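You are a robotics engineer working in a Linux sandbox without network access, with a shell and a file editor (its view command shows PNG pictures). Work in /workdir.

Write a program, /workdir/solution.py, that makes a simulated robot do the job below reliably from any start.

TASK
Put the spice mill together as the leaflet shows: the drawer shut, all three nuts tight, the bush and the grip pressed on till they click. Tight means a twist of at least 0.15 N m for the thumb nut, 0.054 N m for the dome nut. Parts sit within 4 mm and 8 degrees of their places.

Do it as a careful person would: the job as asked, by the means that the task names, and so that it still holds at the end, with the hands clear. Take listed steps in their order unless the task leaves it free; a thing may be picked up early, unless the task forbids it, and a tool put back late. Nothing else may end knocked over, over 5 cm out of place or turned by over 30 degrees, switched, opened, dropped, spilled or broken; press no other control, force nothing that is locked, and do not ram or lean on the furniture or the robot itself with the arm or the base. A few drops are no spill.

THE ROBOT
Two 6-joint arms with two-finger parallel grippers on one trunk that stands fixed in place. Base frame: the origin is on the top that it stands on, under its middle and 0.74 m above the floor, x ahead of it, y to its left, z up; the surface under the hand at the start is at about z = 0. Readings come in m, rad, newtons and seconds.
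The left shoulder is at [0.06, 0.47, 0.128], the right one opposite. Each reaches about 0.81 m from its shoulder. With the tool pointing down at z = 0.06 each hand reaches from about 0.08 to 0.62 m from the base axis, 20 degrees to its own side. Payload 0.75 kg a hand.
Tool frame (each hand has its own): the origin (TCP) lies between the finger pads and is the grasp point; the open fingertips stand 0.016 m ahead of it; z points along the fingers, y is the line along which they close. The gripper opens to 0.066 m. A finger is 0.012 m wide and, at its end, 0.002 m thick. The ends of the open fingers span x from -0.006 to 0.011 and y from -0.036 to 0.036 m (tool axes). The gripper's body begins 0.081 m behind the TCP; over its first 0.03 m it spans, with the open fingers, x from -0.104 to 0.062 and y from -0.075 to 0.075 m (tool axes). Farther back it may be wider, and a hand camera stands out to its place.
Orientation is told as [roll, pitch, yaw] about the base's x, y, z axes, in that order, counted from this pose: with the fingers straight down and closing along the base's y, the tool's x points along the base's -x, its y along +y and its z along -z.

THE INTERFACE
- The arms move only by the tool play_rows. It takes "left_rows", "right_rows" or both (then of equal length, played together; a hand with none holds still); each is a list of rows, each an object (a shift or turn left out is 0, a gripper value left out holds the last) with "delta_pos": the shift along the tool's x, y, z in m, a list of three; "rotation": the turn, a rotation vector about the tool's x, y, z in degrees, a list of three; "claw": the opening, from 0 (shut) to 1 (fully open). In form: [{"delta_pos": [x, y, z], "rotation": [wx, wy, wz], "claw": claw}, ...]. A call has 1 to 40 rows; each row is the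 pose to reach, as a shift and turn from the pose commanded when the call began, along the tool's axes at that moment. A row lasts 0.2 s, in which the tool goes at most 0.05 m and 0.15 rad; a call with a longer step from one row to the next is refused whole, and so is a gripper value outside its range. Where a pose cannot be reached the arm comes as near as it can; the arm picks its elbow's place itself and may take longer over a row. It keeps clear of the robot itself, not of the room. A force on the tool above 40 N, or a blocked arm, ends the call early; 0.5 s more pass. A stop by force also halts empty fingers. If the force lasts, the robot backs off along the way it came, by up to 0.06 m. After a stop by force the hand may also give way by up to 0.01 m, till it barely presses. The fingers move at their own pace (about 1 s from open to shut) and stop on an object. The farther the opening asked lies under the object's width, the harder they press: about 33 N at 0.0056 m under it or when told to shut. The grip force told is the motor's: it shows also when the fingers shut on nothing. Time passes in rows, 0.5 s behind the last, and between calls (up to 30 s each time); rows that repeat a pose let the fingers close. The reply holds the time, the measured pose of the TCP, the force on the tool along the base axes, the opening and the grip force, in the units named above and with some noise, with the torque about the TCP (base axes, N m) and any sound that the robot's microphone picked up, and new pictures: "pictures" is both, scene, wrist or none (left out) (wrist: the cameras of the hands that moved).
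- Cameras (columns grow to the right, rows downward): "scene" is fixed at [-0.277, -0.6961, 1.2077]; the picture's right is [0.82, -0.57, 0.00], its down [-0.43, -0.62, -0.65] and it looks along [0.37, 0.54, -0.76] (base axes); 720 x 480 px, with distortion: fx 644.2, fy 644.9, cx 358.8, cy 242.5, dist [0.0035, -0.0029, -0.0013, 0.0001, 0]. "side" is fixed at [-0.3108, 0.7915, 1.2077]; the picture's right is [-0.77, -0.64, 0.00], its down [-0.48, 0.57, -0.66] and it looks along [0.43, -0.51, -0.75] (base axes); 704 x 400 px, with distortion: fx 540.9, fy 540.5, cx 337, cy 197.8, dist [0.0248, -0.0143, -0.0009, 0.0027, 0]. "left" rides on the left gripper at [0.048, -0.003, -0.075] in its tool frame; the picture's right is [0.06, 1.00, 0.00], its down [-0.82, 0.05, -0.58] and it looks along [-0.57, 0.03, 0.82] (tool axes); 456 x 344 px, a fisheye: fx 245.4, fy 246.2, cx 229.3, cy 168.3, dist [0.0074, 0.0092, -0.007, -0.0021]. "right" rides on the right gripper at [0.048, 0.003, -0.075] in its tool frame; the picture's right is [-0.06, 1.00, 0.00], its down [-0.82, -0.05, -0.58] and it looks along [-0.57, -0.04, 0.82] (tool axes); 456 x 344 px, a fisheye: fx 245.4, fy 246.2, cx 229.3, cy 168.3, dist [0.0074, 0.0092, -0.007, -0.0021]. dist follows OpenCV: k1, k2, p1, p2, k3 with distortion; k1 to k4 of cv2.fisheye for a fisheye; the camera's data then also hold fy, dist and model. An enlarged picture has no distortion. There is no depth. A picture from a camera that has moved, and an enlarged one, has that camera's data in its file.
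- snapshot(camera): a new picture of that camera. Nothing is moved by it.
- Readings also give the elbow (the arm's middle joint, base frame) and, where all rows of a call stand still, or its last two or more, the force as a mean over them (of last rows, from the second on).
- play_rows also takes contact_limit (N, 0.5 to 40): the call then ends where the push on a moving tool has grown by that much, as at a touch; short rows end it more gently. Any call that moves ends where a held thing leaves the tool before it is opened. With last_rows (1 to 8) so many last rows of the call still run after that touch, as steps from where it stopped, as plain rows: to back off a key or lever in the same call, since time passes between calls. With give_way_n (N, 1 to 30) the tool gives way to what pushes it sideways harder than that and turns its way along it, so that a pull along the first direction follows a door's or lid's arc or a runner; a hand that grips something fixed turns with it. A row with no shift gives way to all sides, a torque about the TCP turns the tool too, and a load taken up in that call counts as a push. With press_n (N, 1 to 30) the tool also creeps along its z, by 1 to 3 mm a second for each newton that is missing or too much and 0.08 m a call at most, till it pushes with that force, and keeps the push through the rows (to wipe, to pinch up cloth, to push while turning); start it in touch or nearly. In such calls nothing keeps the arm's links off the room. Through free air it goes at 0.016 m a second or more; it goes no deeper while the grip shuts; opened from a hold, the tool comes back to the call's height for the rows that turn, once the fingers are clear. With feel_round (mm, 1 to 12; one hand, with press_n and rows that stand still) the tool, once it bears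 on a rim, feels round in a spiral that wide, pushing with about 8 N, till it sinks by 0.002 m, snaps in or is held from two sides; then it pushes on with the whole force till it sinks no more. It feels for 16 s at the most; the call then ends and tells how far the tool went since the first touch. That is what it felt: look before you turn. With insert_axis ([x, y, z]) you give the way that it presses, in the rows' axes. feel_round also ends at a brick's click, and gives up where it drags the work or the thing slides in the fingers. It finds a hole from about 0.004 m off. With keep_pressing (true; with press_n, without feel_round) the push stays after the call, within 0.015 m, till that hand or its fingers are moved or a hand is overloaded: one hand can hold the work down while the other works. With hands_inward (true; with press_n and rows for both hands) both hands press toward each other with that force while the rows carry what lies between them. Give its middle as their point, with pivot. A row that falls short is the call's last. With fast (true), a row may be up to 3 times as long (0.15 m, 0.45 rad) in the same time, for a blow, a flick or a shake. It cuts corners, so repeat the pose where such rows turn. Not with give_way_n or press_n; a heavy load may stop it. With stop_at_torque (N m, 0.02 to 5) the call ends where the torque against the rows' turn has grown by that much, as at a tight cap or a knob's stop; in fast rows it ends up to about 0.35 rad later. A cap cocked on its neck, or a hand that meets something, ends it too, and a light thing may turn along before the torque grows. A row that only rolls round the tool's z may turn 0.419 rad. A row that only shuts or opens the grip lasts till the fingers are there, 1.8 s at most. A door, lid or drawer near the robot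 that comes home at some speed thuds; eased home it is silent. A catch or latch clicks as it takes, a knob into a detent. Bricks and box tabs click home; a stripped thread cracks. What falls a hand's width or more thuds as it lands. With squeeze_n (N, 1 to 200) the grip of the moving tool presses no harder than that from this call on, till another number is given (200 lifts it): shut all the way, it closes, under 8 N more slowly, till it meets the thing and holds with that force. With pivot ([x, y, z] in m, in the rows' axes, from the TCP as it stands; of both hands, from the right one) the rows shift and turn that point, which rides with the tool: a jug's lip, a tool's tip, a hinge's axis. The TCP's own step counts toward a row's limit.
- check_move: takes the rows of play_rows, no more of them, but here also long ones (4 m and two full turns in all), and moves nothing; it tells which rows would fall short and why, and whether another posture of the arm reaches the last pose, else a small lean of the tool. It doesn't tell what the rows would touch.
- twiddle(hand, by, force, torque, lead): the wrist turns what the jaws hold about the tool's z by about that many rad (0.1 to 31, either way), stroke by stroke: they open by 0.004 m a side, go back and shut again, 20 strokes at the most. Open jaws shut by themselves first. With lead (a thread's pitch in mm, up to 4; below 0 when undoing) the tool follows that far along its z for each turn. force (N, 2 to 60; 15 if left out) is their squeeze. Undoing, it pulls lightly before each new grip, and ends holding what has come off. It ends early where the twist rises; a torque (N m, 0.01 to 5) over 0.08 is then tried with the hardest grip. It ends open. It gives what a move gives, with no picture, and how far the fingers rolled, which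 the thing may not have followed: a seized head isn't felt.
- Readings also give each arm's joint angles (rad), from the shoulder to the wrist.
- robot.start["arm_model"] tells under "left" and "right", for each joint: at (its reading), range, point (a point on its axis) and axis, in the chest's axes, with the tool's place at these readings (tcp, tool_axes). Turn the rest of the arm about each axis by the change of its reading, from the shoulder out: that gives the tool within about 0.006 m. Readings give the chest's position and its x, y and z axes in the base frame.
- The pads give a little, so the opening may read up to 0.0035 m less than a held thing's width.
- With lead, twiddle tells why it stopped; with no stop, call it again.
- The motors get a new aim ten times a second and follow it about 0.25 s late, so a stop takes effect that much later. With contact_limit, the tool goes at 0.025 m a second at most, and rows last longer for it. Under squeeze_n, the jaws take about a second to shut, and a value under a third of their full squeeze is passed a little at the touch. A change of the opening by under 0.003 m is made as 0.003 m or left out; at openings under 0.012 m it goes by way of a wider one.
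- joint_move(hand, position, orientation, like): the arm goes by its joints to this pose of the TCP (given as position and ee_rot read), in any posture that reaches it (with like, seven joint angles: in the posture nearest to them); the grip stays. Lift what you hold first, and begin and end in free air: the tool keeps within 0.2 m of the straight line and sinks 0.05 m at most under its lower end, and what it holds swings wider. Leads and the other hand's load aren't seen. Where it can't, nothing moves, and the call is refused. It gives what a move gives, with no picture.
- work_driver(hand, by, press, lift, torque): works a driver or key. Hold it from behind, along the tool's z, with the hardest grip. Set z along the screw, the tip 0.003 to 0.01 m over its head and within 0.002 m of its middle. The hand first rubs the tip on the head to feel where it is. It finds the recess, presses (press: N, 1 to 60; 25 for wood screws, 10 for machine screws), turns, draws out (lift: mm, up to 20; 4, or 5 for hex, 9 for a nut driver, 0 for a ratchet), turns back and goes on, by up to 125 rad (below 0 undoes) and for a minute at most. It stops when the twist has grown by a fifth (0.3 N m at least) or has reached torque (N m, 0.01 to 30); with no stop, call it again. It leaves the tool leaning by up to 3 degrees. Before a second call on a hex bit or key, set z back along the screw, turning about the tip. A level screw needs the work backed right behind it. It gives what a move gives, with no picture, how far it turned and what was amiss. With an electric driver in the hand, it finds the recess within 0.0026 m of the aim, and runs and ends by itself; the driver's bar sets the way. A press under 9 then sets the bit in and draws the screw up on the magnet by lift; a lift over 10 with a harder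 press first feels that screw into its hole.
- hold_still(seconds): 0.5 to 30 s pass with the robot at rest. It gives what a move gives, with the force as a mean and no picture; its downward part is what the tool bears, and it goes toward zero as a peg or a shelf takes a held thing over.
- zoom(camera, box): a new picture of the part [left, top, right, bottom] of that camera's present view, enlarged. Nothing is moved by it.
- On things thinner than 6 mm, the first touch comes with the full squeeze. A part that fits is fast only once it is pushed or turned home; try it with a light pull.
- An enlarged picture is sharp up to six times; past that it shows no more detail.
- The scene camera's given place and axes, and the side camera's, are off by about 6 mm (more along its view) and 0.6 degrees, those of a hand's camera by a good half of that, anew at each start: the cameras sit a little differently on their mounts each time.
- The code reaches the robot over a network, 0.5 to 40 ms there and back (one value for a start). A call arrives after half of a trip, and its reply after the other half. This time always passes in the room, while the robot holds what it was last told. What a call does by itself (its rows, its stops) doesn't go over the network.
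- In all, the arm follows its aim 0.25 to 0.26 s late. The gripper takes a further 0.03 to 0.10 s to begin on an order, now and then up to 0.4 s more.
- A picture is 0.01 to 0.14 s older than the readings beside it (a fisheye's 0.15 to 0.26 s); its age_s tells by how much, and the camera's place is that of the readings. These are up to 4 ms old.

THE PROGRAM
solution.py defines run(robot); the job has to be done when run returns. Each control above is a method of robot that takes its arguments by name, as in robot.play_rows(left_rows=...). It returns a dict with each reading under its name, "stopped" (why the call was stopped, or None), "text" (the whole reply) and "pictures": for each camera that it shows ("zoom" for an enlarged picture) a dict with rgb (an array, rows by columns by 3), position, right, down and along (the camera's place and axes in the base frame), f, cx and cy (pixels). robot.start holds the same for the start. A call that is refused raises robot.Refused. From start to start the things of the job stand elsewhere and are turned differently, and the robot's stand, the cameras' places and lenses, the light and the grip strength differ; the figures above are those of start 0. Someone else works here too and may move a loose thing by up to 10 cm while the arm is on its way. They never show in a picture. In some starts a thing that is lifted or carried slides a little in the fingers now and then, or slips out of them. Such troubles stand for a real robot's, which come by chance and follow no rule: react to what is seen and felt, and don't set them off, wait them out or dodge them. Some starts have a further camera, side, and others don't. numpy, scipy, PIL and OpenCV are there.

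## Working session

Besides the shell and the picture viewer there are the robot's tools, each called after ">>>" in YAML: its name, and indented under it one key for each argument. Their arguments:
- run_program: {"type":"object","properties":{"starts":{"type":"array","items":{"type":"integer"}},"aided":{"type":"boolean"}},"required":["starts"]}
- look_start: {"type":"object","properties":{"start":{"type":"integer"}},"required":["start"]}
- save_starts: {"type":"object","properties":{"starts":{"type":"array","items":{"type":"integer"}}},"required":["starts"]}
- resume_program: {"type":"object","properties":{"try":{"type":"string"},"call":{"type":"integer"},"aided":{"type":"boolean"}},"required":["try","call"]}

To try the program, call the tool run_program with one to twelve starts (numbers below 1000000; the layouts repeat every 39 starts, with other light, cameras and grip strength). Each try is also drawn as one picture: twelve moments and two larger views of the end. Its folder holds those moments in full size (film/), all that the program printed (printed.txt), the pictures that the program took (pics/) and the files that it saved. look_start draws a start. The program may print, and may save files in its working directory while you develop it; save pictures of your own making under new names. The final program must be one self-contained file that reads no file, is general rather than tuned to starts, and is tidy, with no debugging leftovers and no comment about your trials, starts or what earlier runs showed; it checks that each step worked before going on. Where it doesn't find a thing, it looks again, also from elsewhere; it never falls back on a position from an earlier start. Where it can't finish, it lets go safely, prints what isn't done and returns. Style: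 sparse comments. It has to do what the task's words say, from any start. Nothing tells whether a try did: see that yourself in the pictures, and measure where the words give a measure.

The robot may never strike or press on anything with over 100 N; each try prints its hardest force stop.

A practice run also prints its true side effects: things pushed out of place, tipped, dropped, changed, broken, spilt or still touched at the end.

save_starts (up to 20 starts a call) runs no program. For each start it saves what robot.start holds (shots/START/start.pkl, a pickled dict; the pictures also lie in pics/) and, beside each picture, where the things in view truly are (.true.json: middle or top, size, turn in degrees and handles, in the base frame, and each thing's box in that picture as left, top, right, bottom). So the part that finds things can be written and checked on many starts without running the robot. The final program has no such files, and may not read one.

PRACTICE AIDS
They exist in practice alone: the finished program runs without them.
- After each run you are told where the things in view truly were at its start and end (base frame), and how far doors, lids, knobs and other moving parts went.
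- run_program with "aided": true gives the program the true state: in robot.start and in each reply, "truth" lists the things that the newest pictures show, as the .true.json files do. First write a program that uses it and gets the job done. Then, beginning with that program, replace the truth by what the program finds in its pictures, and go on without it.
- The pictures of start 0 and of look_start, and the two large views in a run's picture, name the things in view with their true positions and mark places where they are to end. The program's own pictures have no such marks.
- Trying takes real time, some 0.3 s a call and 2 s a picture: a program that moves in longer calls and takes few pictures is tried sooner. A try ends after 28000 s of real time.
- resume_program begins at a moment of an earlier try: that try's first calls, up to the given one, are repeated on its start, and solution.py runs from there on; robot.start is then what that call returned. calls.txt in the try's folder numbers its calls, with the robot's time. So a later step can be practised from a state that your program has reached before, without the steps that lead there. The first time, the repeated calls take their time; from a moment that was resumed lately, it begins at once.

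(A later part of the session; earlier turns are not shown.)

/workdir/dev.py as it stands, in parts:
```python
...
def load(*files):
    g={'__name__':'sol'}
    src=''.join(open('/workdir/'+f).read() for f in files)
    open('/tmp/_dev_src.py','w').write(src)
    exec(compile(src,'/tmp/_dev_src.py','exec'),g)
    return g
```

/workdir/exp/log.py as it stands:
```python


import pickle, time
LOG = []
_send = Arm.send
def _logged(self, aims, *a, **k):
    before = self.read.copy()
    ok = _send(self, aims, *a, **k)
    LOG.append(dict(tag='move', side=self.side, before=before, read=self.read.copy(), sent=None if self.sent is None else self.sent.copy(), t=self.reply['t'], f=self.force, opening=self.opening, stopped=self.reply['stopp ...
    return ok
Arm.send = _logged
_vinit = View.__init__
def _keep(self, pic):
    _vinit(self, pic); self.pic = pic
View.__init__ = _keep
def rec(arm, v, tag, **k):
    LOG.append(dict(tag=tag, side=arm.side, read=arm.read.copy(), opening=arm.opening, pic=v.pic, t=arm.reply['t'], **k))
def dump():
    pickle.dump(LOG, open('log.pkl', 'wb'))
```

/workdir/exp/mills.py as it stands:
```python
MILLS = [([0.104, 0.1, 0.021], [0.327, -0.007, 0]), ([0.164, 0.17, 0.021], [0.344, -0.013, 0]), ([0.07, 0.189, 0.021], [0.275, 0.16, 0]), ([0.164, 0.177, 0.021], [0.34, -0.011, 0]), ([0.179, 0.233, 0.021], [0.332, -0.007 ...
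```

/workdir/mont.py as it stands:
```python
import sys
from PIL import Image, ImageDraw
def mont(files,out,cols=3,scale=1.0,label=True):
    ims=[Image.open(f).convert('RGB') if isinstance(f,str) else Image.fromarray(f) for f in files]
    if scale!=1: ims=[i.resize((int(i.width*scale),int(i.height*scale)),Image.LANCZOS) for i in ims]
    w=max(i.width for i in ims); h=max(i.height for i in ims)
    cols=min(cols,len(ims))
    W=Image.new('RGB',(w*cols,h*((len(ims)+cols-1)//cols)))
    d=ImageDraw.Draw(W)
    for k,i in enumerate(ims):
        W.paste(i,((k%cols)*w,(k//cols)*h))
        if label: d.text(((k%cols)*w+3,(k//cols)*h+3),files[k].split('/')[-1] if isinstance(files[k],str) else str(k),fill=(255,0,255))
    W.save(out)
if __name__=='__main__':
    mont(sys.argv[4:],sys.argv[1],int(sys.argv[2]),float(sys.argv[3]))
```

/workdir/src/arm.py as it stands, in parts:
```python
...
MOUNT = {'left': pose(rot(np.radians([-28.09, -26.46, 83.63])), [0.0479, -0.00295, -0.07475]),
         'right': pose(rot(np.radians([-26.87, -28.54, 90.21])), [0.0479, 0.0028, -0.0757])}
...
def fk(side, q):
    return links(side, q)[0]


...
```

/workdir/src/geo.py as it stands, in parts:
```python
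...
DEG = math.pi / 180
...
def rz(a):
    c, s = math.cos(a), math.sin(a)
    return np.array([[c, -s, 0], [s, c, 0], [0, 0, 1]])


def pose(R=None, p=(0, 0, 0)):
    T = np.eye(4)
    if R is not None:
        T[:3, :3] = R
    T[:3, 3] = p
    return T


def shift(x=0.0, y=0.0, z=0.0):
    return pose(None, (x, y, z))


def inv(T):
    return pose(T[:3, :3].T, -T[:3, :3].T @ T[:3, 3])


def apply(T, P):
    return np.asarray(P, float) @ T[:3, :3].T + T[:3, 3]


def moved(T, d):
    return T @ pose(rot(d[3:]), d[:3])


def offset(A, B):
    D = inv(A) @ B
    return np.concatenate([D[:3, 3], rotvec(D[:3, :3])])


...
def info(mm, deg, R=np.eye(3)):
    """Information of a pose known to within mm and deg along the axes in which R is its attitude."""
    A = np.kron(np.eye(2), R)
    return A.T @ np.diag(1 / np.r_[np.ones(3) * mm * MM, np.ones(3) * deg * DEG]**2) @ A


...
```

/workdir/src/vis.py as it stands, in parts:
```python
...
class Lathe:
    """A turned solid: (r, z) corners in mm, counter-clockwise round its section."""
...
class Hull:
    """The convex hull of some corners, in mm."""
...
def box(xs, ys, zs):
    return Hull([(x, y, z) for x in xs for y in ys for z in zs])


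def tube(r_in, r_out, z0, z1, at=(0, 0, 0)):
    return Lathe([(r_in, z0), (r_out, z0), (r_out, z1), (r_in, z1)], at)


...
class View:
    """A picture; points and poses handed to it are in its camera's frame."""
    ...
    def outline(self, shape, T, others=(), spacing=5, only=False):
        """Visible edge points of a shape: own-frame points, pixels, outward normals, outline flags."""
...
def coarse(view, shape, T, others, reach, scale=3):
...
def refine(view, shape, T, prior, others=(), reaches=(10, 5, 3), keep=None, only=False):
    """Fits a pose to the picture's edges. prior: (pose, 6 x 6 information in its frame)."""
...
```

>>> run_program:
  starts: [2,3,11,13,19,20,27,35]
  aided: true

```text
start 2: the program ran to its end; ended at 61 s after 76 calls; force stops 0; side effects: none; picture: runs/010_start2/film.png
truly, at the start (base frame, m): mill drawer middle [0.07, 0.189, 0.021], turned 162.0 degrees; grinding spindle middle [0.171, 0.335, 0.01], turned -41.0 degrees; grinding ring middle [0.423, 0.445, 0.01], turned -176.0 degrees; brass hopper middle [0.395, 0.211, 0.018], turned -148.0 degrees; mill bridge middle [0.277, 0.413, 0.006], turned -68.0 degrees; spacer middle [0.284, -0.02, 0.006], turned -45.0 degrees; notched collar middle [0.43, -0.03, 0.005], turned -30.0 degrees; mill crank middle [0.13, 0.006, 0.012], turned 45.0 degrees; thumb nut middle [0.201, 0.231, 0.007], turned 101.0 degrees; thumb nut middle [0.363, 0.053, 0.007], turned 32.0 degrees; nylon bush middle [0.351, -0.052, 0.009], turned -8.0 degrees; dome nut middle [0.159, -0.249, 0.01], turned -153.0 degrees; crank grip middle [0.29, 0.045, 0.013], turned -127.0 degrees; spindle block middle [0.395, 0.35, 0.011], turned -90.0 degrees; leaflet middle [0.594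, 0.015, 0.133], turned -84.0 degrees
truly, at the end (base frame, m): mill drawer middle [0.07, 0.189, 0.021], turned 162.0 degrees; grinding spindle middle [0.171, 0.335, 0.01], turned -41.0 degrees; grinding ring middle [0.423, 0.445, 0.01], turned -176.0 degrees; brass hopper middle [0.395, 0.211, 0.018], turned -148.0 degrees; mill bridge middle [0.277, 0.413, 0.006], turned -68.0 degrees; spacer middle [0.284, -0.02, 0.006], turned -45.0 degrees; notched collar middle [0.43, -0.03, 0.005], turned -30.0 degrees; mill crank middle [0.13, 0.006, 0.012], turned 45.0 degrees; thumb nut middle [0.201, 0.231, 0.007], turned 101.0 degrees; thumb nut middle [0.363, 0.053, 0.007], turned 32.0 degrees; nylon bush middle [0.351, -0.052, 0.009], turned -8.0 degrees; dome nut middle [0.159, -0.249, 0.01], turned -153.0 degrees; crank grip middle [0.29, 0.045, 0.013], turned -127.0 degrees; spindle block middle [0.395, 0.35, 0.011], turned -90.0 degrees

start 3: the program ran to its end; ended at 68 s after 82 calls; force stops 0; side effects: none; picture: runs/010_start3/film.png
truly, at the start (base frame, m): mill drawer middle [0.164, 0.177, 0.021], turned -137.0 degrees; grinding spindle middle [0.444, -0.021, 0.01], turned -32.0 degrees; grinding ring middle [0.245, 0.306, 0.01], turned -11.0 degrees; brass hopper middle [0.346, 0.197, 0.018], turned 5.0 degrees; mill bridge middle [0.466, 0.344, 0.006], turned -64.0 degrees; spacer middle [0.426, -0.35, 0.006], turned 101.0 degrees; notched collar middle [0.218, 0.037, 0.005], turned 96.0 degrees; mill crank middle [0.489, 0.095, 0.012], turned -98.0 degrees; thumb nut middle [0.27, -0.418, 0.007], turned -121.0 degrees; thumb nut middle [0.356, -0.216, 0.007], turned 102.0 degrees; nylon bush middle [0.15, 0.03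, 0.009], turned 56.0 degrees; dome nut middle [0.296, -0.234, 0.01], turned -37.0 degrees; crank grip middle [0.47, -0.043, 0.013], turned 118.0 degrees; spindle block middle [0.445, 0.2, 0.011], turned -90.0 degrees; leaflet middle [0.656, 0.076, 0.133], turned -88.0 degrees
truly, at the end (base frame, m): mill drawer middle [0.164, 0.177, 0.021], turned -137.0 degrees; grinding spindle middle [0.444, -0.021, 0.01], turned -32.0 degrees; grinding ring middle [0.245, 0.306, 0.01], turned -11.0 degrees; brass hopper middle [0.346, 0.197, 0.018], turned 5.0 degrees; mill bridge middle [0.466, 0.344, 0.006], turned -64.0 degrees; spacer middle [0.426, -0.35, 0.006], turned 101.0 degrees; notched collar middle [0.218, 0.037, 0.005], turned 96.0 degrees; mill crank middle [0.489, 0.095, 0.012], turned -98.0 degrees; thumb nut middle [0.27, -0.418, 0.007], turned -121.0 degrees; thumb nut middle [0.356, -0.216, 0.007], turned 102.0 degrees; nylon bush middle [0.15, 0.03, 0.009], turned 56.0 degrees; dome nut middle [0.296, -0.234, 0.01], turned -37.0 degrees; crank grip middle [0.47, -0.043, 0.013], turned 118.0 degrees; spindle block middle [0.445, 0.2, 0.011], turned -90.0 degrees

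start 11: the program ran to its end; ended at 68 s after 78 calls; force stops 0; side effects: none; picture: runs/010_start11/film.png
truly, at the start (base frame, m): mill drawer middle [0.104, 0.245, 0.021], turned -12.0 degrees; grinding spindle middle [0.483, 0.051, 0.01], turned -5.0 degrees; grinding ring middle [0.576, 0.248, 0.01], turned -54.0 degrees; brass hopper middle [0.24, 0.154, 0.018], turned 38.0 degrees; mill bridge middle [0.394, 0.411, 0.006], turned 1.0 degrees; spacer middle [0.463, -0.168, 0.006], turned -143.0 degrees; notched collar middle [0.468, -0.073, 0.005], turned -153.0 degrees; mill crank middle [0.188, -0.363, 0.012], turned -34.0 degrees; thumb nut middle [0.19, -0.111, 0.007], turned 16.0 degrees; thumb nut middle [0.381, -0.127, 0.007], turned -59.0 degrees; nylon bush middle [0.207, -0.055, 0.009], turned 132.0 degrees; dome nut middle [0.283, -0.219, 0.01], turned -7.0 degrees; crank grip middle [0.384, -0.251, 0.013], turned 137.0 degrees; spindle block middle [0.445, 0.2, 0.011], turned -90.0 degrees; leaflet middle [0.636, -0.062, 0.133], turned -91.0 degrees
truly, at the end (base frame, m): mill drawer middle [0.104, 0.245, 0.021], turned -12.0 degrees; grinding spindle middle [0.483, 0.051, 0.01], turned -5.0 degrees; grinding ring middle [0.576, 0.248, 0.01], turned -54.0 degrees; brass hopper middle [0.24, 0.154, 0.018], turned 38.0 degrees; mill bridge middle [0.394, 0.411, 0.006], turned 1.0 degrees; spacer middle [0.463, -0.168, 0.006], turned -143.0 degrees; notched collar middle [0.468, -0.073, 0.005], turned -153.0 degrees; mill crank middle [0.188, -0.363, 0.012], turned -34.0 degrees; thumb nut middle [0.19, -0.111, 0.007], turned 16.0 degrees; thumb nut middle [0.381, -0.127, 0.007], turned -59.0 degrees; nylon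 bush middle [0.207, -0.055, 0.009], turned 132.0 degrees; dome nut middle [0.283, -0.219, 0.01], turned -7.0 degrees; crank grip middle [0.384, -0.251, 0.013], turned 137.0 degrees; spindle block middle [0.445, 0.2, 0.011], turned -90.0 degrees

start 13: the program ran to its end; ended at 68 s after 79 calls; force stops 0; side effects: none; picture: runs/010_start13/film.png
truly, at the start (base frame, m): mill drawer middle [0.169, 0.111, 0.021], turned 13.0 degrees; grinding spindle middle [0.243, 0.298, 0.01], turned -41.0 degrees; grinding ring middle [0.41, 0.445, 0.01], turned 21.0 degrees; brass hopper middle [0.43, 0.329, 0.018], turned -162.0 degrees; mill bridge middle [0.184, 0.365, 0.006], turned 173.0 degrees; spacer middle [0.505, -0.052, 0.006], turned -37.0 degrees; notched collar middle [0.341, -0.225, 0.005], turned -16.0 degrees; mill crank middle [0.271, -0.312, 0.012], turned -16.0 degrees; thumb nut middle [0.284, -0.16, 0.007], turned 63.0 degrees; thumb nut middle [0.347, -0.38, 0.007], turned 174.0 degrees; nylon bush middle [0.457, 0.022, 0.009], turned -5.0 degrees; dome nut middle [0.425, -0.255, 0.01], turned 102.0 degrees; crank grip middle [0.424, -0.401, 0.013], turned -94.0 degrees; spindle block middle [0.445, 0.2, 0.011], turned -90.0 degrees; leaflet middle [0.667, -0.056, 0.133], turned -80.0 degrees
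truly, at the end (base frame, m): mill drawer middle [0.169, 0.111, 0.021], turned 13.0 degrees; grinding spindle middle [0.243, 0.298, 0.01], turned -41.0 degrees; grinding ring middle [0.41, 0.445, 0.01], turned 21.0 degrees; brass hopper middle [0.43, 0.329, 0.018], turned -162.0 degrees; mill bridge middle [0.184, 0.365, 0.006], turned 173.0 degrees; spacer middle [0.505, -0.052, 0.006], turned -37.0 degrees; notched collar middle [0.341, -0.225, 0.005], turned -16.0 degrees; mill crank middle [0.271, -0.312, 0.012], turned -16.0 degrees; thumb nut middle [0.284, -0.16, 0.007], turned 63.0 degrees; thumb nut middle [0.347, -0.38, 0.007], turned 174.0 degrees; nylon bush middle [0.457, 0.022, 0.009], turned -5.0 degrees; dome nut middle [0.425, -0.255, 0.01], turned 102.0 degrees; crank grip middle [0.424, -0.401, 0.013], turned -94.0 degrees

start 19: the program ran to its end; ended at 67 s after 78 calls; force stops 0; side effects: none; picture: runs/010_start19/film.png
truly, at the start (base frame, m): mill drawer middle [0.117, 0.174, 0.021], turned 114.0 degrees; grinding spindle middle [0.244, 0.067, 0.01], turned 103.0 degrees; grinding ring middle [0.238, 0.244, 0.01], turned -83.0 degrees; brass hopper middle [0.371, 0.375, 0.018], turned -164.0 degrees; mill bridge middle [0.172, 0.377, 0.006], turned -92.0 degrees; spacer middle [0.111, 0.055, 0.006], turned -106.0 degrees; notched collar middle [0.139, -0.088, 0.005], turned -92.0 degrees; mill crank middle [0.449, 0.003, 0.012], turned 141.0 degrees; thumb nut middle [0.369, 0.07, 0.007], turned -151.0 degrees; thumb nut middle [0.323, -0.39, 0.007], turned -104.0 degrees; nylon bush middle [0.035, -0.229, 0.009], turned 62.0 degrees; dome nut middle [0.394, -0.318, 0.01], turned 162.0 degrees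; crank grip middle [0.391, -0.174, 0.013], turned 95.0 degrees; spindle block middle [0.395, 0.15, 0.011], turned -90.0 degrees; leaflet middle [0.627, 0.006, 0.133], turned -93.0 degrees
truly, at the end (base frame, m): mill drawer middle [0.117, 0.174, 0.021], turned 114.0 degrees; grinding spindle middle [0.244, 0.067, 0.01], turned 103.0 degrees; grinding ring middle [0.238, 0.244, 0.01], turned -83.0 degrees; brass hopper middle [0.371, 0.375, 0.018], turned -164.0 degrees; mill bridge middle [0.172, 0.377, 0.006], turned -92.0 degrees; spacer middle [0.111, 0.055, 0.006], turned -106.0 degrees; notched collar middle [0.139, -0.088, 0.005], turned -92.0 degrees; mill crank middle [0.449, 0.003, 0.012], turned 141.0 degrees; thumb nut middle [0.369, 0.07, 0.007], turned -151.0 degrees; thumb nut middle [0.323, -0.39, 0.007], turned -104.0 degrees; nylon bush middle [0.035, -0.229, 0.009], turned 62.0 degrees; dome nut middle [0.394, -0.318, 0.01], turned 162.0 degrees; crank grip middle [0.391, -0.174, 0.013], turned 95.0 degrees

start 20: the program ran to its end; ended at 62 s after 76 calls; force stops 0; side effects: none; picture: runs/010_start20/film.png
truly, at the start (base frame, m): mill drawer middle [0.305, 0.356, 0.021], turned 104.0 degrees; grinding spindle middle [0.288, 0.259, 0.01], turned 88.0 degrees; grinding ring middle [0.163, 0.271, 0.01], turned 172.0 degrees; brass hopper middle [0.26, 0.517, 0.018], turned 146.0 degrees; mill bridge middle [0.433, 0.57, 0.006], turned -108.0 degrees; spacer middle [0.157, 0.062, 0.006], turned 37.0 degrees; notched collar middle [0.189, 0.154, 0.005], turned 56.0 degrees; mill crank middle [0.269, -0.252, 0.012], turned -177.0 degrees; thumb nut middle [0.447, 0.088, 0.007], turned 4.0 degrees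; thumb nut middle [0.207, -0.01, 0.007], turned 15.0 degrees; nylon bush middle [0.369, 0.042, 0.009], turned -172.0 degrees; dome nut middle [0.102, -0.15, 0.01], turned 107.0 degrees; crank grip middle [0.372, -0.167, 0.013], turned -13.0 degrees; spindle block middle [0.445, 0.35, 0.011], turned -90.0 degrees
truly, at the end (base frame, m): mill drawer middle [0.305, 0.356, 0.021], turned 104.0 degrees; grinding spindle middle [0.288, 0.259, 0.01], turned 88.0 degrees; grinding ring middle [0.163, 0.271, 0.01], turned 172.0 degrees; brass hopper middle [0.26, 0.517, 0.018], turned 146.0 degrees; mill bridge middle [0.433, 0.57, 0.006], turned -108.0 degrees; spacer middle [0.157, 0.062, 0.006], turned 37.0 degrees; notched collar middle [0.189, 0.154, 0.005], turned 56.0 degrees; mill crank middle [0.269, -0.252, 0.012], turned -177.0 degrees; thumb nut middle [0.447, 0.088, 0.007], turned 4.0 degrees; thumb nut middle [0.207, -0.01, 0.007], turned 15.0 degrees; nylon bush middle [0.369, 0.042, 0.009], turned -172.0 degrees; dome nut middle [0.102, -0.15, 0.01], turned 107.0 degrees; crank grip middle [0.372, -0.167, 0.013], turned -13.0 degrees; spindle block middle [0.445, 0.35, 0.011], turned -90.0 degrees

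start 27: the program ran to its end; ended at 55 s after 66 calls; force stops 0; side effects: none; picture: runs/010_start27/film.png
truly, at the start (base frame, m): mill drawer middle [0.097, -0.169, 0.021], turned -170.0 degrees; grinding spindle middle [0.555, 0.085, 0.01], turned -112.0 degrees; grinding ring middle [0.162, 0.012, 0.01], turned -107.0 degrees; brass hopper middle [0.439, 0.194, 0.018], turned -17.0 degrees; mill bridge middle [0.302, 0.051, 0.006], turned 41.0 degrees; spacer middle [0.275, -0.314, 0.006], turned -8.0 degrees; notched collar middle [0.417, -0.38, 0.005], turned 84.0 degrees; mill crank middle [0.283, -0.499, 0.012], turned 127.0 degrees; thumb nut middle [0.227, -0.184, 0.007], turned 179.0 degrees; thumb nut middle [0.408, -0.084, 0.007], turned -156.0 degrees; nylon bush middle [0.356, -0.332, 0.009], turned 102.0 degrees; dome nut middle [0.07, -0.284, 0.01], turned -144.0 degrees; crank grip middle [0.238, -0.385, 0.013], turned -23.0 degrees
truly, at the end (base frame, m): mill drawer middle [0.097, -0.169, 0.021], turned -170.0 degrees; grinding spindle middle [0.555, 0.085, 0.01], turned -112.0 degrees; grinding ring middle [0.162, 0.012, 0.01], turned -107.0 degrees; brass hopper middle [0.439, 0.194, 0.018], turned -17.0 degrees; mill bridge middle [0.302, 0.051, 0.006], turned 41.0 degrees; spacer middle [0.275, -0.314, 0.006], turned -8.0 degrees; notched collar middle [0.417, -0.38, 0.005], turned 84.0 degrees; mill crank middle [0.283, -0.499, 0.012], turned 127.0 degrees; thumb nut middle [0.227, -0.184, 0.007], turned 179.0 degrees; thumb nut middle [0.408, -0.084, 0.007], turned -156.0 degrees; nylon bush middle [0.356, -0.332, 0.009], turned 102.0 degrees; dome nut middle [0.07, -0.284, 0.01], turned -144.0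 degrees; crank grip middle [0.238, -0.385, 0.013], turned -23.0 degrees

start 35: the program ran to its end; ended at 62 s after 73 calls; force stops 0; side effects: none; picture: runs/010_start35/film.png
truly, at the start (base frame, m): mill drawer middle [0.216, 0.336, 0.021], turned -79.0 degrees; grinding spindle middle [0.052, 0.226, 0.01], turned -103.0 degrees; grinding ring middle [0.296, 0.453, 0.01], turned -26.0 degrees; brass hopper middle [0.342, 0.198, 0.018], turned -180.0 degrees; mill bridge middle [0.126, 0.606, 0.006], turned -165.0 degrees; spacer middle [0.333, -0.121, 0.006], turned 78.0 degrees; notched collar middle [0.196, -0.017, 0.005], turned -142.0 degrees; mill crank middle [0.25, -0.109, 0.012], turned -157.0 degrees; thumb nut middle [0.084, -0.037, 0.007], turned 41.0 degrees; thumb nut middle [0.364, -0.177, 0.007], turned 149.0 degrees; nylon bush middle [0.344, 0.05, 0.009], turned -5.0 degrees; dome nut middle [0.29, -0.306, 0.01], turned -165.0 degrees; crank grip middle [0.386, -0.08, 0.013], turned 64.0 degrees; leaflet middle [0.525, 0.265, 0.133], turned -98.0 degrees; spindle block middle [0.345, 0.35, 0.011], turned -90.0 degrees; cumin jar middle [0.615, -0.52, 0.046], turned -58.0 degrees
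truly, at the end (base frame, m): mill drawer middle [0.216, 0.336, 0.021], turned -79.0 degrees; grinding spindle middle [0.052, 0.226, 0.01], turned -103.0 degrees; grinding ring middle [0.296, 0.453, 0.01], turned -26.0 degrees; brass hopper middle [0.342, 0.198, 0.018], turned -180.0 degrees; mill bridge middle [0.126, 0.606, 0.006], turned -165.0 degrees; spacer middle [0.333, -0.121, 0.006], turned 78.0 degrees; notched collar middle [0.196, -0.017, 0.005], turned -142.0 degrees; mill crank middle [0.25, -0.109, 0.012], turned -157.0 degrees; thumb nut middle [0.084, -0.037, 0.007], turned 41.0 degrees; thumb nut middle [0.364, -0.177, 0.007], turned 149.0 degrees; nylon bush middle [0.344, 0.05, 0.009], turned -5.0 degrees; dome nut middle [0.29, -0.306, 0.01], turned -165.0 degrees; crank grip middle [0.386, -0.08, 0.013], turned 64.0 degrees; spindle block middle [0.345, 0.35, 0.011], turned -90.0 degrees; leaflet middle [0.525, 0.265, 0.133], turned -98.0 degrees; cumin jar middle [0.615, -0.52, 0.046], turned -58.0 degrees
```

```bash
cd /workdir && cat > /tmp/a.py <<'EOF'
import sys,pickle;sys.path.insert(0,'/workdir')
from mont import mont
L=pickle.load(open('runs/010_start3/log.pkl','rb'))
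mont([l['pic']['rgb'] for l in L if l['tag']=='survey'],'v/a.png',4,0.85)
mont([l['pic']['rgb'] for l in L if l['tag'] in('part','mill')],'v/b.png',7,0.48)
EOF
python3 /tmp/a.py
```

```text
(no output)
```

View /workdir/v/a.png

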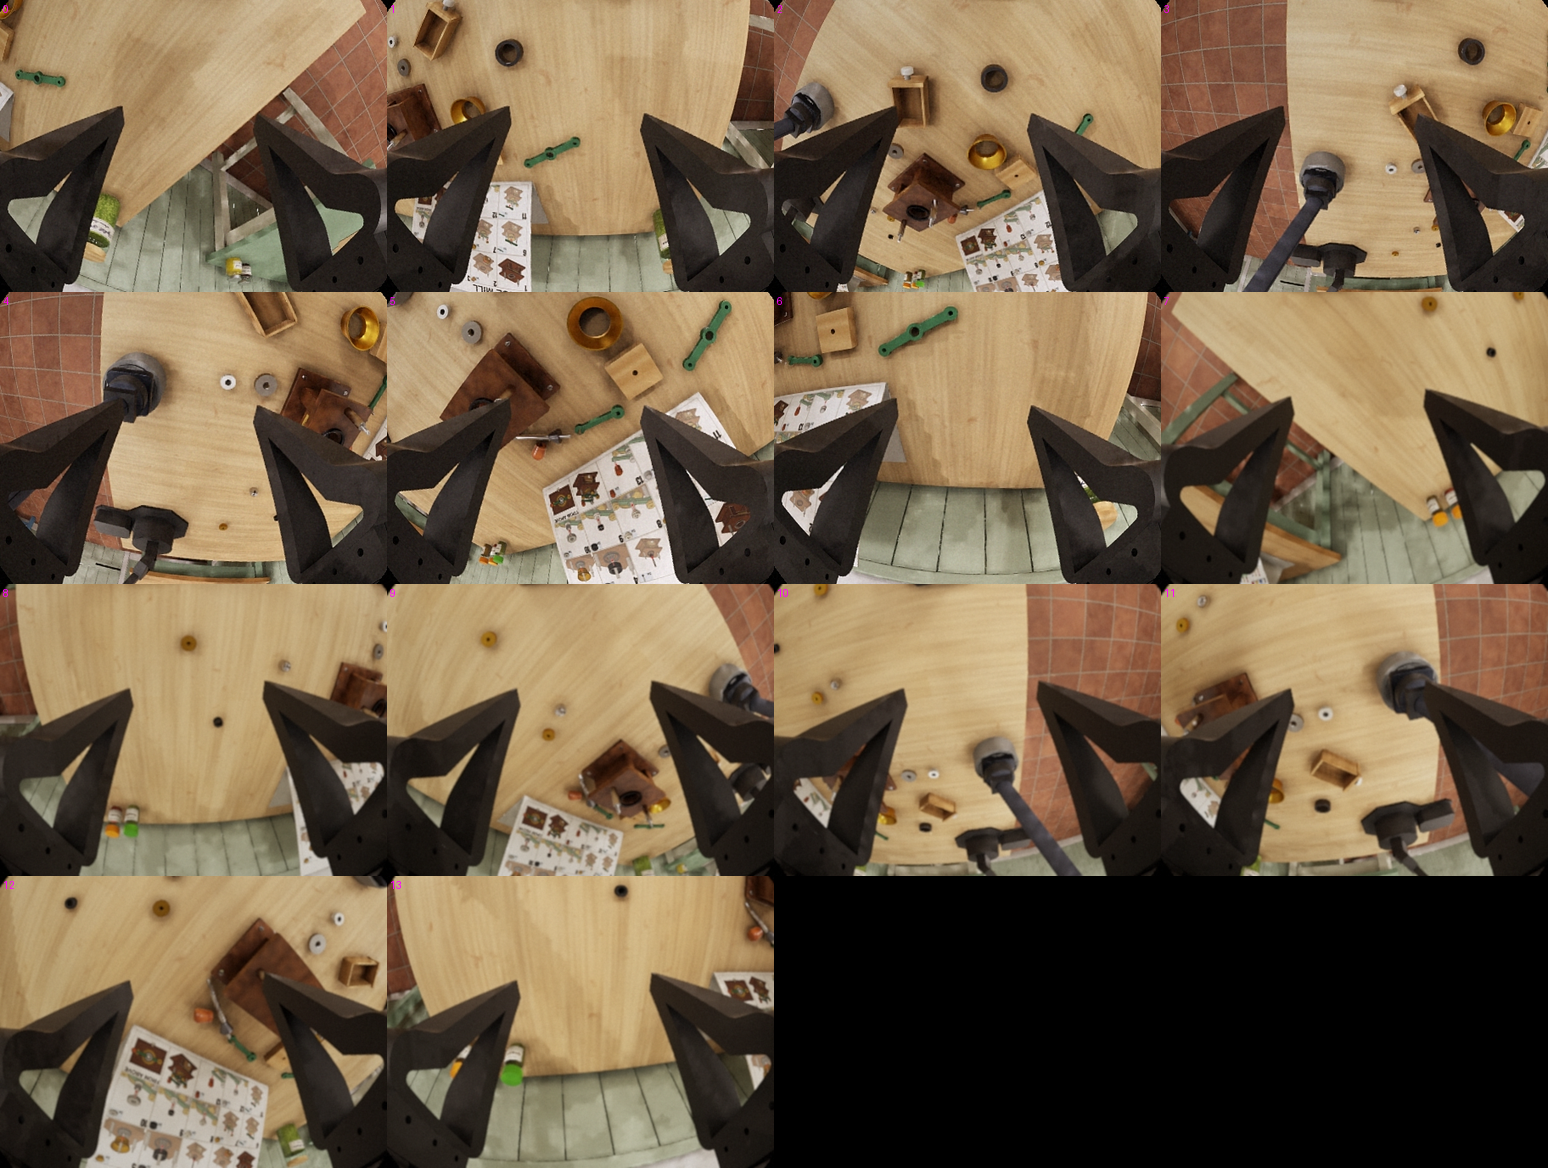

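View /workdir/v/b.png

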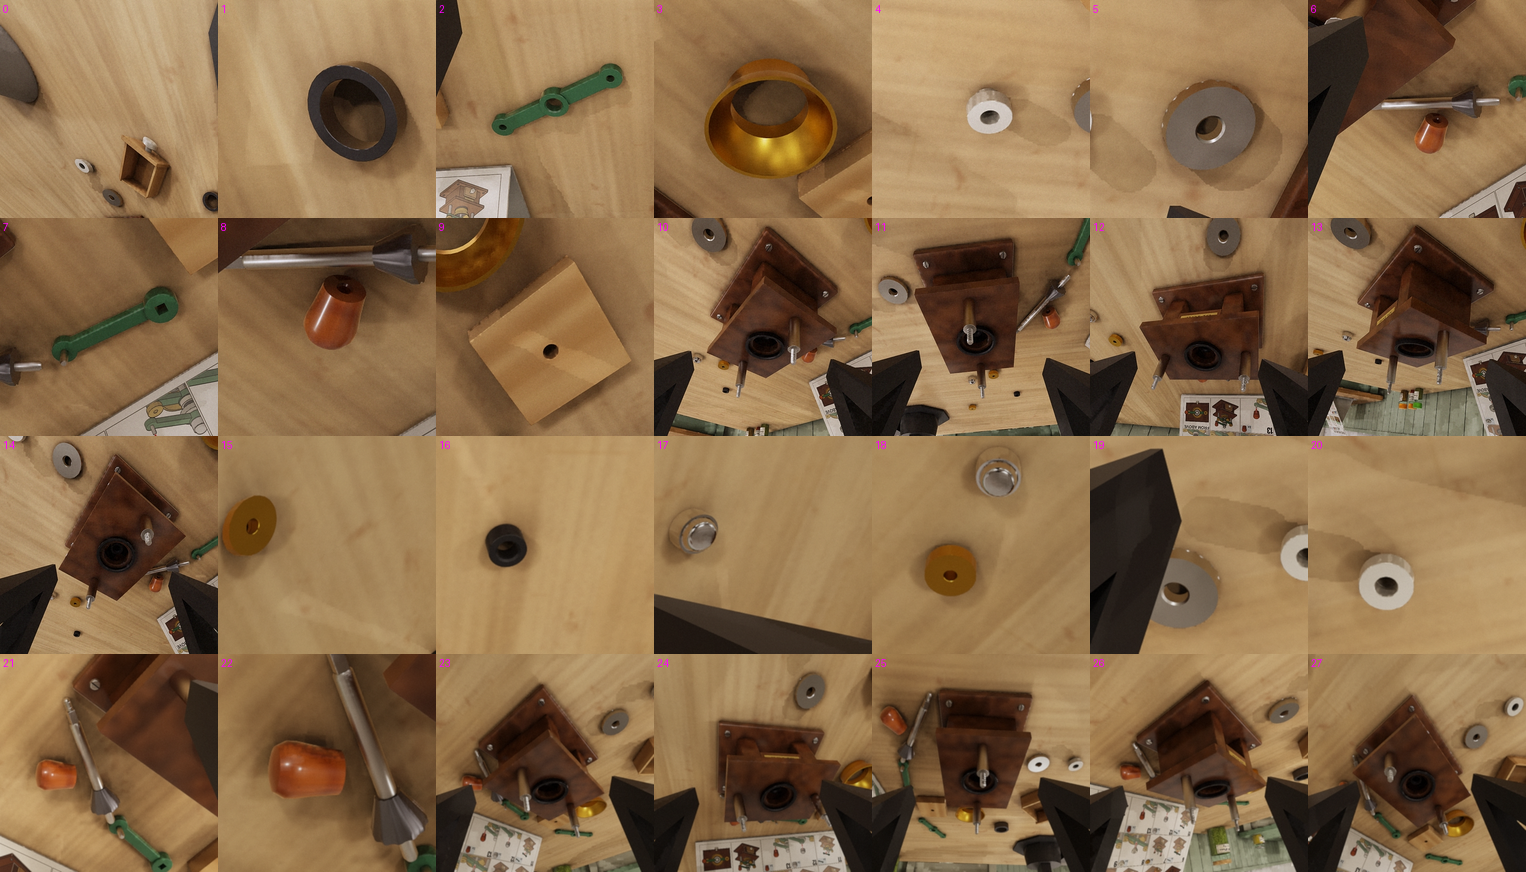

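```bash
cd /workdir
cat > t10.py <<'EOF'
from dev import *
globals().update({k:v for k,v in load('src/geo.py','src/vis.py','src/arm.py','src/room.py','exp/mills.py').items() if k!='__name__'})
from mont import mont
np.set_printoptions(linewidth=200,suppress=True,precision=2)
def draw(v,items,scale=1):
    im=cv2.resize(v.rgb,None,fx=scale,fy=scale,interpolation=cv2.INTER_CUBIC)
    for shape,T,*o in items:
        P,px,n,ol,idx=v.outline(shape,T,o[0] if o else ())
        for p,k in zip(px,ol): cv2.circle(im,(int(((p[0]+.5)*scale-.5)*16),int(((p[1]+.5)*scale-.5)*16)),12,(0,255,0) if k else (0,255,255),-1,cv2.LINE_AA,4)
    return im
D=dict(tx=57.9,ty=78.9,tz=88,tz0=76,bx=67,by=84.3,bz=12,py=62,tr=3,pr=7,pz=132.5,pt=151.2,so=28,si=23,sz=94.3,wx=46.2,wy=57,oy=29.3)
def mill(d):
    s=[box((-d['tx'],d['tx']),(-d['ty'],d['ty']),(d['tz0'],d['tz'])), box((-d['bx'],d['bx']),(-d['by'],d['by']),(0,d['bz']))]
    for g in (1,-1):
        s.append(Lathe([(0,d['tz']),(d['pr'],d['tz']),(d['pr'],d['pz']),(d['tr'],d['pz']),(d['tr'],d['pt']-1),(d['tr']-1,d['pt']),(0,d['pt'])],(0,g*d['py'],0)))
        s.append(box((-d['wx'],d['wx']),(g*d['oy'],g*d['wy']),(d['bz'],d['tz0'])))
    s.append(tube(d['si'],d['so'],d['tz'],d['sz']))
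    return s
def fingers(opening):
    s=[]
    for g in (1,-1):
        y=opening*500+0.6
        s.append(Hull([(x,g*(y+t),16) for x in (-2.9,7.5) for t in (0,1)]+[(x,g*(y+t),-40) for x in (-20.2,20.3) for t in (4.45,21)]))
    for g in (1,-1):
        s.append(Hull([(x,g*(y+t),z) for x,z in ((27.8,-52),(26.4,-47.5),(22.7,-44.5),(-26.7,-52),(-21.7,-40),(16.3,-40),(-21.7,-85),(24.3,-85)) for t in (5.5,22)]))
    return s
def cal_mount(v,side,op):
    sh=fingers(op);bl=sh[:2];oth=sh[2:]
    best=[]
    for dz in (-0.012,-0.008,-0.004,0,0.004,0.008,0.012):
        T0=inv(MOUNT[side]@shift(0,0,dz))
        T,s=coarse(v,bl,T0,[(oth,T0)],35,2); T=pose(T0[:3,:3],T[:3,3])
        T,H,s=refine(v,bl,T,(inv(MOUNT[side]),info(6,0.4)),[(oth,T)],(6,3,2),only=True)
        best.append((s,T,H))
    return max(best,key=lambda b:b[0])
STARTS=(2,3,11,13,19,20,27,35)
if __name__=='__main__':
  out={};sh=mill(D)
  for st in STARTS:
    L=pickle.load(open(f'runs/010_start{st}/log.pkl','rb'))
    W=shift(*MILLS[st][1])
    for side in('left','right'):
        sn=[l for l in L if l['tag']=='survey' and l['side']==side]
        ms=[cal_mount(View(l['pic']),side,l['opening']) for l in sn[:7:2]]
        o=np.array([offset(MOUNT[side],inv(m[1])) for m in ms]); M=moved(MOUNT[side],np.median(o,0))
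        rows=[];fi=fingers(0.0659)
        for l in L:
          if l['tag']=='mill' and l['side']==side:
            v=View(l['pic']); T0=inv(v.told)@W; oth=[(fi,inv(M))]
            c=[]
            for dz in (-0.015,0,0.015):
              for a in (-0.1,-0.05,0,0.05,0.1):
                T,s=coarse(v,sh,pose(rz(a),[0,0,dz])@T0,oth,90)
                c.append((s,T))
            c.sort(key=lambda b:-b[0])
            T,H,s=max((refine(v,sh,T,(T0,info(30,6)),oth,(10,6,4,3,2)) for _,T in c[:3]),key=lambda r:r[2])
            rows.append(dict(T=T,H=H,s=s,read=l['read']))
        out[st,side]=(ms,rows)
        print(st,side,(np.median(o,0)*[1e3,1e3,1e3,57,57,57]),(o.std(0)*[1e3,1e3,1e3,57,57,57]),np.array([m[0] for m in ms]),np.array([r['s'] for r in rows]))
  pickle.dump(out,open('v/fits010.pkl','wb'))
EOF
time python3 t10.py
```

```text
2 left [-1.65  3.21  1.31 -0.21  0.01 -0.05] [0.03 0.02 0.02 0.01 0.02 0.  ] [0.66 0.72 0.64 0.72] [0.26 0.32 0.27 0.35]
2 right [ 0.64 -0.46  2.82 -0.21 -0.01  0.23] [0.03 0.07 0.1  0.03 0.02 0.02] [0.6  0.62 0.55 0.6 ] [0.21 0.28 0.33 0.11]
3 left [ 2.73 -2.27 -2.19 -0.05  0.09  0.  ] [0.04 0.03 0.06 0.02 0.02 0.01] [0.58 0.67 0.58 0.68] [0.28 0.38 0.34 0.33 0.37]
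3 right [-1.14  1.42 -0.46 -0.1  -0.02  0.11] [0.03 0.06 0.07 0.02 0.01 0.03] [0.61 0.72 0.55 0.66] [0.16 0.22 0.31 0.25 0.23]
11 left [-2.34  2.77 -5.46 -0.21  0.01 -0.06] [0.03 0.06 0.04 0.03 0.01 0.02] [0.57 0.69 0.59 0.64] [0.26 0.41 0.32 0.31 0.38]
11 right [-1.66  3.82  6.49 -0.32  0.01 -0.05] [0.03 0.13 0.12 0.09 0.02 0.01] [0.43 0.5  0.36 0.48] [0.25 0.29 0.34 0.28 0.29]
13 left [ 2.08 -1.51  1.14  0.01  0.01 -0.17] [0.03 0.02 0.06 0.01 0.01 0.02] [0.66 0.71 0.58 0.71] [0.28 0.35 0.25 0.31 0.26]
13 right [-0.47  2.48 -0.09 -0.11 -0.04  0.05] [0.04 0.05 0.06 0.03 0.02 0.01] [0.63 0.72 0.6  0.69] [0.25 0.27 0.34 0.23 0.31]
19 left [ 3.08  1.22 -7.04 -0.08  0.06  0.11] [0.01 0.02 0.12 0.03 0.02 0.01] [0.67 0.6  0.55 0.67] [0.27 0.33 0.23 0.24 0.27]
19 right [ 0.45 -0.62 10.85 -0.36  0.01  0.08] [0.01 0.07 0.07 0.03 0.   0.03] [0.49 0.52 0.4  0.52] [0.22 0.28 0.19 0.22 0.29]
20 left [-0.81 -3.56 -2.43 -0.06  0.01 -0.04] [0.03 0.02 0.04 0.01 0.01 0.03] [0.66 0.75 0.67 0.75] [0.23 0.35 0.3  0.24 0.27]
20 right [ 2.21  1.68 -5.7  -0.18 -0.01  0.23] [0.02 0.02 0.08 0.03 0.01 0.02] [0.56 0.56 0.44 0.6 ] [0.25 0.25 0.3  0.23]
27 left [-2.04  1.41  4.18 -0.07  0.1  -0.28] [0.03 0.02 0.05 0.02 0.01 0.01] [0.75 0.76 0.63 0.76] [0.3  0.23]
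27 right [ 0.36  1.9   3.3  -0.27 -0.01  0.25] [0.04 0.07 0.03 0.04 0.02 0.01] [0.64 0.62 0.6  0.66] [0.25 0.3  0.34 0.34]
35 left [-0.61 -0.14 -2.79  0.09  0.01  0.1 ] [0.03 0.01 0.02 0.01 0.01 0.01] [0.79 0.77 0.75 0.79] [0.3  0.39 0.31 0.34]
35 right [ 0.72  1.86  1.57 -0.28 -0.    0.15] [0.06 0.02 0.06 0.02 0.02 0.01] [0.61 0.61 0.59 0.65] [0.29 0.27 0.31 0.33]
real	0m21.312s
user	0m21.294s
sys	0m0.188s
```

```bash
cd /workdir && cat > t11.py <<'EOF'
from t10 import *
from scipy.optimize import least_squares
out=pickle.load(open('v/fits010.pkl','rb'))
def root(H,mm,deg): return np.linalg.cholesky(np.linalg.inv(np.linalg.inv(H)+np.linalg.inv(info(mm,deg)))).T
def solve(st,sq=0.2,ss=0.0001,sf=0.3,drop=None,sz=0.01):
    obs=[(k,r,root(r['H'],0.25,0.1)) for k,side in enumerate(('left','right')) for r in out[st,side][1] if r['s']>0.18]
    fin=[(k,m[1],root(m[2],sf,0.2)) for k,side in enumerate(('left','right')) for m in [max(out[st,side][0],key=lambda m:m[0])]]
    sides=('left','right')
    def unpack(x): return pose(rz(x[2]),[x[0],x[1],x[28]]),[x[3+12*k:9+12*k] for k in (0,1)],[moved(MOUNT[sides[k]],x[9+12*k:15+12*k]) for k in (0,1)]
    def res(x,raw=False):
        W,Z,M=unpack(x);o=[];rw=[]
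        for i,(k,r,A) in enumerate(obs):
            T=r['T'].copy();T[:3,3]*=1+x[27]
            C=fk(sides[k],r['read']+Z[k])@M[k]
            o.append(A@offset(T,inv(C)@W)*(i!=drop))
            rw.append((apply(C@T,[0,0,0.1])-apply(W,[0,0,0.1]))*1000)
        for k,T,A in fin: o.append(A@offset(T,inv(M[k])))
        if raw: return np.array(rw),[offset(inv(T),M[k])[:3]*1000 for k,T,A in fin]
        pr=np.r_[np.array([2,sq,sq,2,2,5])*DEG,[0.005]*3,[0.4*DEG]*3]
        return np.r_[np.concatenate(o),x[3:15]/pr,x[15:27]/pr,x[27]/ss,x[28]/sz*1000]
    x0=np.zeros(29);x0[:2]=MILLS[st][1][:2]
    r=least_squares(res,x0,loss='soft_l1',x_scale=0.001)
    return r.x,unpack(r.x),res(r.x,True),r.cost
if __name__=='__main__':
  for kw in (dict(sq=0.01),dict(sq=1,ss=0.01),dict(sq=0.01,ss=0.01,sz=2,sf=2)):
    print(kw)
    for st in STARTS:
        x,(W,Z,M),(e,f),c=solve(st,**kw)
        print(st,round(c),x[:2]*1000,round(x[2]/DEG,2),'sc',round(x[27]*100,2),'z',round(x[28]*1e3,2),Z[0]/DEG,Z[1]/DEG,'rms',np.sqrt((e**2).mean(0)),*f)
EOF
time python3 t11.py
```

```text
{'sq': 0.01}
2 18 [286.54 150.45] 0.31 sc -0.0 z -0.0 [-0.31 -0.   -0.    0.22  0.06  4.47] [-1.32  0.    0.    3.64 -0.15  4.53] rms [0.24 0.63 0.66] [ 0.57  0.2  -0.3 ] [ 0.55  0.09 -0.19]
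3 39 [340.46  -0.05] -0.16 sc -0.0 z -0.0 [-1.24 -0.   -0.    2.46 -0.81  1.28] [-2.61 -0.   -0.    5.02  0.62  1.82] rms [0.39 1.01 0.72] [ 0.62 -0.08 -0.26] [-0.89  1.02 -2.43]
11 20 [333.79  -4.56] -0.37 sc 0.0 z 0.0 [-0.62 -0.   -0.    3.21 -0.46  0.37] [ 1.42  0.    0.   -4.79  0.77 -1.43] rms [0.23 0.34 0.41] [ 0.01 -0.44  0.11] [ 0.31 -0.5   0.72]
13 18 [331.27   4.34] 0.59 sc -0.0 z 0.0 [ 0.32  0.    0.   -2.21  2.73 -5.86] [ 0.1  -0.    0.    1.74 -0.55  0.1 ] rms [0.19 0.59 0.39] [0.25 0.11 0.26] [ 0.06  0.52 -1.28]
19 50 [277.34 -43.37] 0.51 sc 0.0 z 0.0 [ 0.35  0.    0.   -2.75  3.63 -1.66] [ 1.28 -0.   -0.    1.   -1.12  1.33] rms [0.76 0.54 0.62] [-0.49 -0.6   2.16] [ 0.17 -0.01 -0.12]
20 44 [333.37 154.84] -0.01 sc -0.0 z 0.0 [ 0.45  0.    0.   -3.05  1.48 -1.28] [-0.99 -0.   -0.    4.19 -0.51  2.92] rms [0.73 0.89 0.73] [ 0.06 -0.49  1.12] [-0.41  0.8  -3.92]
27 18 [ 334.23 -193.65] 1.0 sc 0.0 z 0.0 [ 0.99  0.    0.   -3.74  2.24  2.89] [ 0.78  0.    0.    0.79 -1.37  1.37] rms [0.17 0.32 0.43] [-1.06 -0.99  1.36] [ 0.4  -0.23  0.65]
35 32 [234.35 148.12] 0.31 sc 0.0 z 0.0 [-0.19  0.   -0.    1.3   0.02 -0.81] [ 1.3   0.    0.   -2.41 -1.71  2.1 ] rms [0.28 0.76 0.65] [-0.07  0.28  0.21] [ 0.23 -1.53  1.42]
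{'sq': 1, 'ss': 0.01}
2 15 [285.67 150.87] 0.28 sc -0.14 z 0.0 [-0.23 -0.24  0.11  0.21  0.09  4.49] [-1.19 -0.11  0.4   3.6  -0.48  4.61] rms [0.21 0.45 0.71] [0.49 0.09 0.17] [ 0.66  0.12 -0.24]
3 27 [340.25   0.04] -0.04 sc -0.06 z 0.0 [-1.2  -0.04 -0.06  2.43 -0.72  1.43] [-2.54 -0.12 -0.56  4.94  1.24  1.82] rms [0.29 0.42 0.53] [ 0.42 -0.3   0.17] [-0.97  0.14 -0.2 ]
11 15 [334.19  -4.35] -0.32 sc 0.13 z 0.0 [-0.67 -0.07  0.01  3.21 -0.45  0.39] [ 1.37  0.03  0.21 -4.78  0.51 -1.52] rms [0.19 0.26 0.36] [ 0.01 -0.39  0.08] [ 0.23  0.09 -0.09]
13 15 [330.72   3.8 ] 0.56 sc -0.23 z 0.0 [ 0.43  0.26 -0.16 -2.23  2.79 -5.77] [ 0.13 -0.31  0.38  1.73 -0.75  0.13] rms [0.2  0.68 0.34] [0.21 0.03 0.16] [ 0.13  0.27 -0.27]
19 40 [278.21 -43.49] 0.39 sc 0.03 z -0.0 [ 0.19  0.37  0.2  -2.71  3.3  -1.96] [ 1.18  0.12 -0.2   0.99 -0.98  1.37] rms [0.68 0.67 0.69] [-0.6   0.14  0.01] [ 0.16 -0.08 -0.1 ]
20 30 [332.26 154.39] -0.04 sc -0.44 z 0.0 [ 0.67  0.24  0.31 -3.1   1.16 -1.06] [-0.96 -0.37 -0.01  4.2  -0.23  3.04] rms [0.64 0.95 0.85] [ 0.05 -0.18  0.22] [-0.25 -0.51 -0.14]
27 10 [ 337.64 -195.93] 0.42 sc 0.32 z -0.0 [ 0.53  0.41 -0.01 -3.64  1.29  1.98] [ 0.2   0.15 -0.13  0.79 -1.35  1.37] rms [0.16 0.22 0.36] [-0.53  0.08 -0.  ] [ 0.37  0.08 -0.04]
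35 21 [235.26 148.54] 0.36 sc 0.12 z -0.0 [-0.38  0.02 -0.08  1.32  0.09 -0.94] [ 1.18  0.12  0.36 -2.37 -2.18  1.99] rms [0.25 0.59 0.66] [0.03 0.33 0.11] [ 0.05  0.11 -0.17]
{'sq': 0.01, 'ss': 0.01, 'sz': 2, 'sf': 2}
2 15 [286.63 150.25] 0.53 sc 0.02 z -0.54 [-0.2  -0.   -0.    0.17  0.05  4.74] [-1.24  0.    0.    3.54 -0.12  4.38] rms [0.17 0.58 0.64] [ 0.53  0.07 -0.05] [-1.08 -1.13 -0.3 ]
3 26 [340.24   0.15] -0.22 sc -0.02 z -2.67 [-1.1   0.    0.    2.34 -0.74  1.41] [-2.39 -0.   -0.    4.85  0.66  2.06] rms [0.29 0.59 0.59] [ 1.88 -2.16  1.05] [-2.42 -0.53 -1.06]
11 17 [333.76  -4.67] -0.41 sc -0.01 z 0.66 [-0.61 -0.   -0.    3.22 -0.48  0.34] [ 1.43  0.    0.   -4.8   0.77 -1.41] rms [0.23 0.38 0.39] [ 0.11 -0.09 -0.17] [ 0.46 -0.63  0.29]
13 14 [330.01   3.75] 0.54 sc -0.23 z -0.06 [ 0.54  0.   -0.   -2.25  2.74 -5.72] [ 0.22 -0.    0.    1.72 -0.45  0.23] rms [0.17 0.57 0.33] [ 0.27 -0.77  1.  ] [ 0.12 -0.66 -1.47]
19 43 [276.53 -42.97] 0.34 sc 0.32 z -0.0 [ 0.44  0.    0.   -2.8   3.67 -1.73] [ 1.37 -0.   -0.    1.01 -1.14  1.53] rms [0.74 0.57 0.56] [ 0.04 -2.5   0.53] [ 1.05  0.31 -1.16]
20 31 [334.77 156.75] 0.05 sc -0.62 z 2.25 [ 0.25  0.    0.   -3.11  1.5  -1.38] [-0.98 -0.   -0.    4.13 -0.8   2.95] rms [0.58 0.7  0.57] [ 1.22 -0.5   1.53] [-0.82  4.36 -1.23]
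27 11 [ 335.93 -195.15] 0.38 sc 0.65 z -0.2 [ 0.6   0.    0.   -3.69  1.83  2.05] [ 0.4   0.   -0.    0.81 -1.39  1.56] rms [0.14 0.28 0.23] [-1.18 -1.73  0.58] [ 1.3   0.06 -1.22]
35 23 [232.69 147.5 ] 0.46 sc 0.27 z -0.51 [-0.01 -0.   -0.    1.35  0.05 -0.55] [ 1.43  0.    0.   -2.41 -1.61  2.09] rms [0.19 0.77 0.62] [-1.76 -0.21 -0.57] [ 0.16 -2.71 -0.13]
real	0m11.288s
user	0m11.411s
sys	0m0.048s
```

```bash
cd /workdir && cat > /tmp/a.py <<'EOF'
import sys,pickle;sys.path.insert(0,'/workdir')
from mont import mont
import cv2,numpy as np
from PIL import Image
P='runs/007_start0/pics/'
def crop(n,b,s=380): return np.array(Image.open(P+n+'_zoom.png').convert('RGB').crop(b).resize((s,s),Image.BICUBIC))
ims=[crop('022',(80,100,340,360)),crop('028',(80,80,340,340)),crop('034',(80,70,360,350)),crop('040',(90,80,320,310)),crop('141',(90,80,360,350)),crop('147',(100,100,350,350)),crop('057',(60,50,370,360)),crop('063',(50,30,370,350))]
for st in (2,11,13,19,20,27,35):
    L=pickle.load(open(f'runs/010_start{st}/log.pkl','rb'))
    for l in L:
        if l['tag']=='part' and l['thing']['name']=='grinding spindle' and len(ims)<12: ims.append(cv2.resize(l['pic']['rgb'],(380,380)))
mont(ims,'v/a.png',4,1)
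EOF
python3 /tmp/a.py
```

```text
(no output)
```

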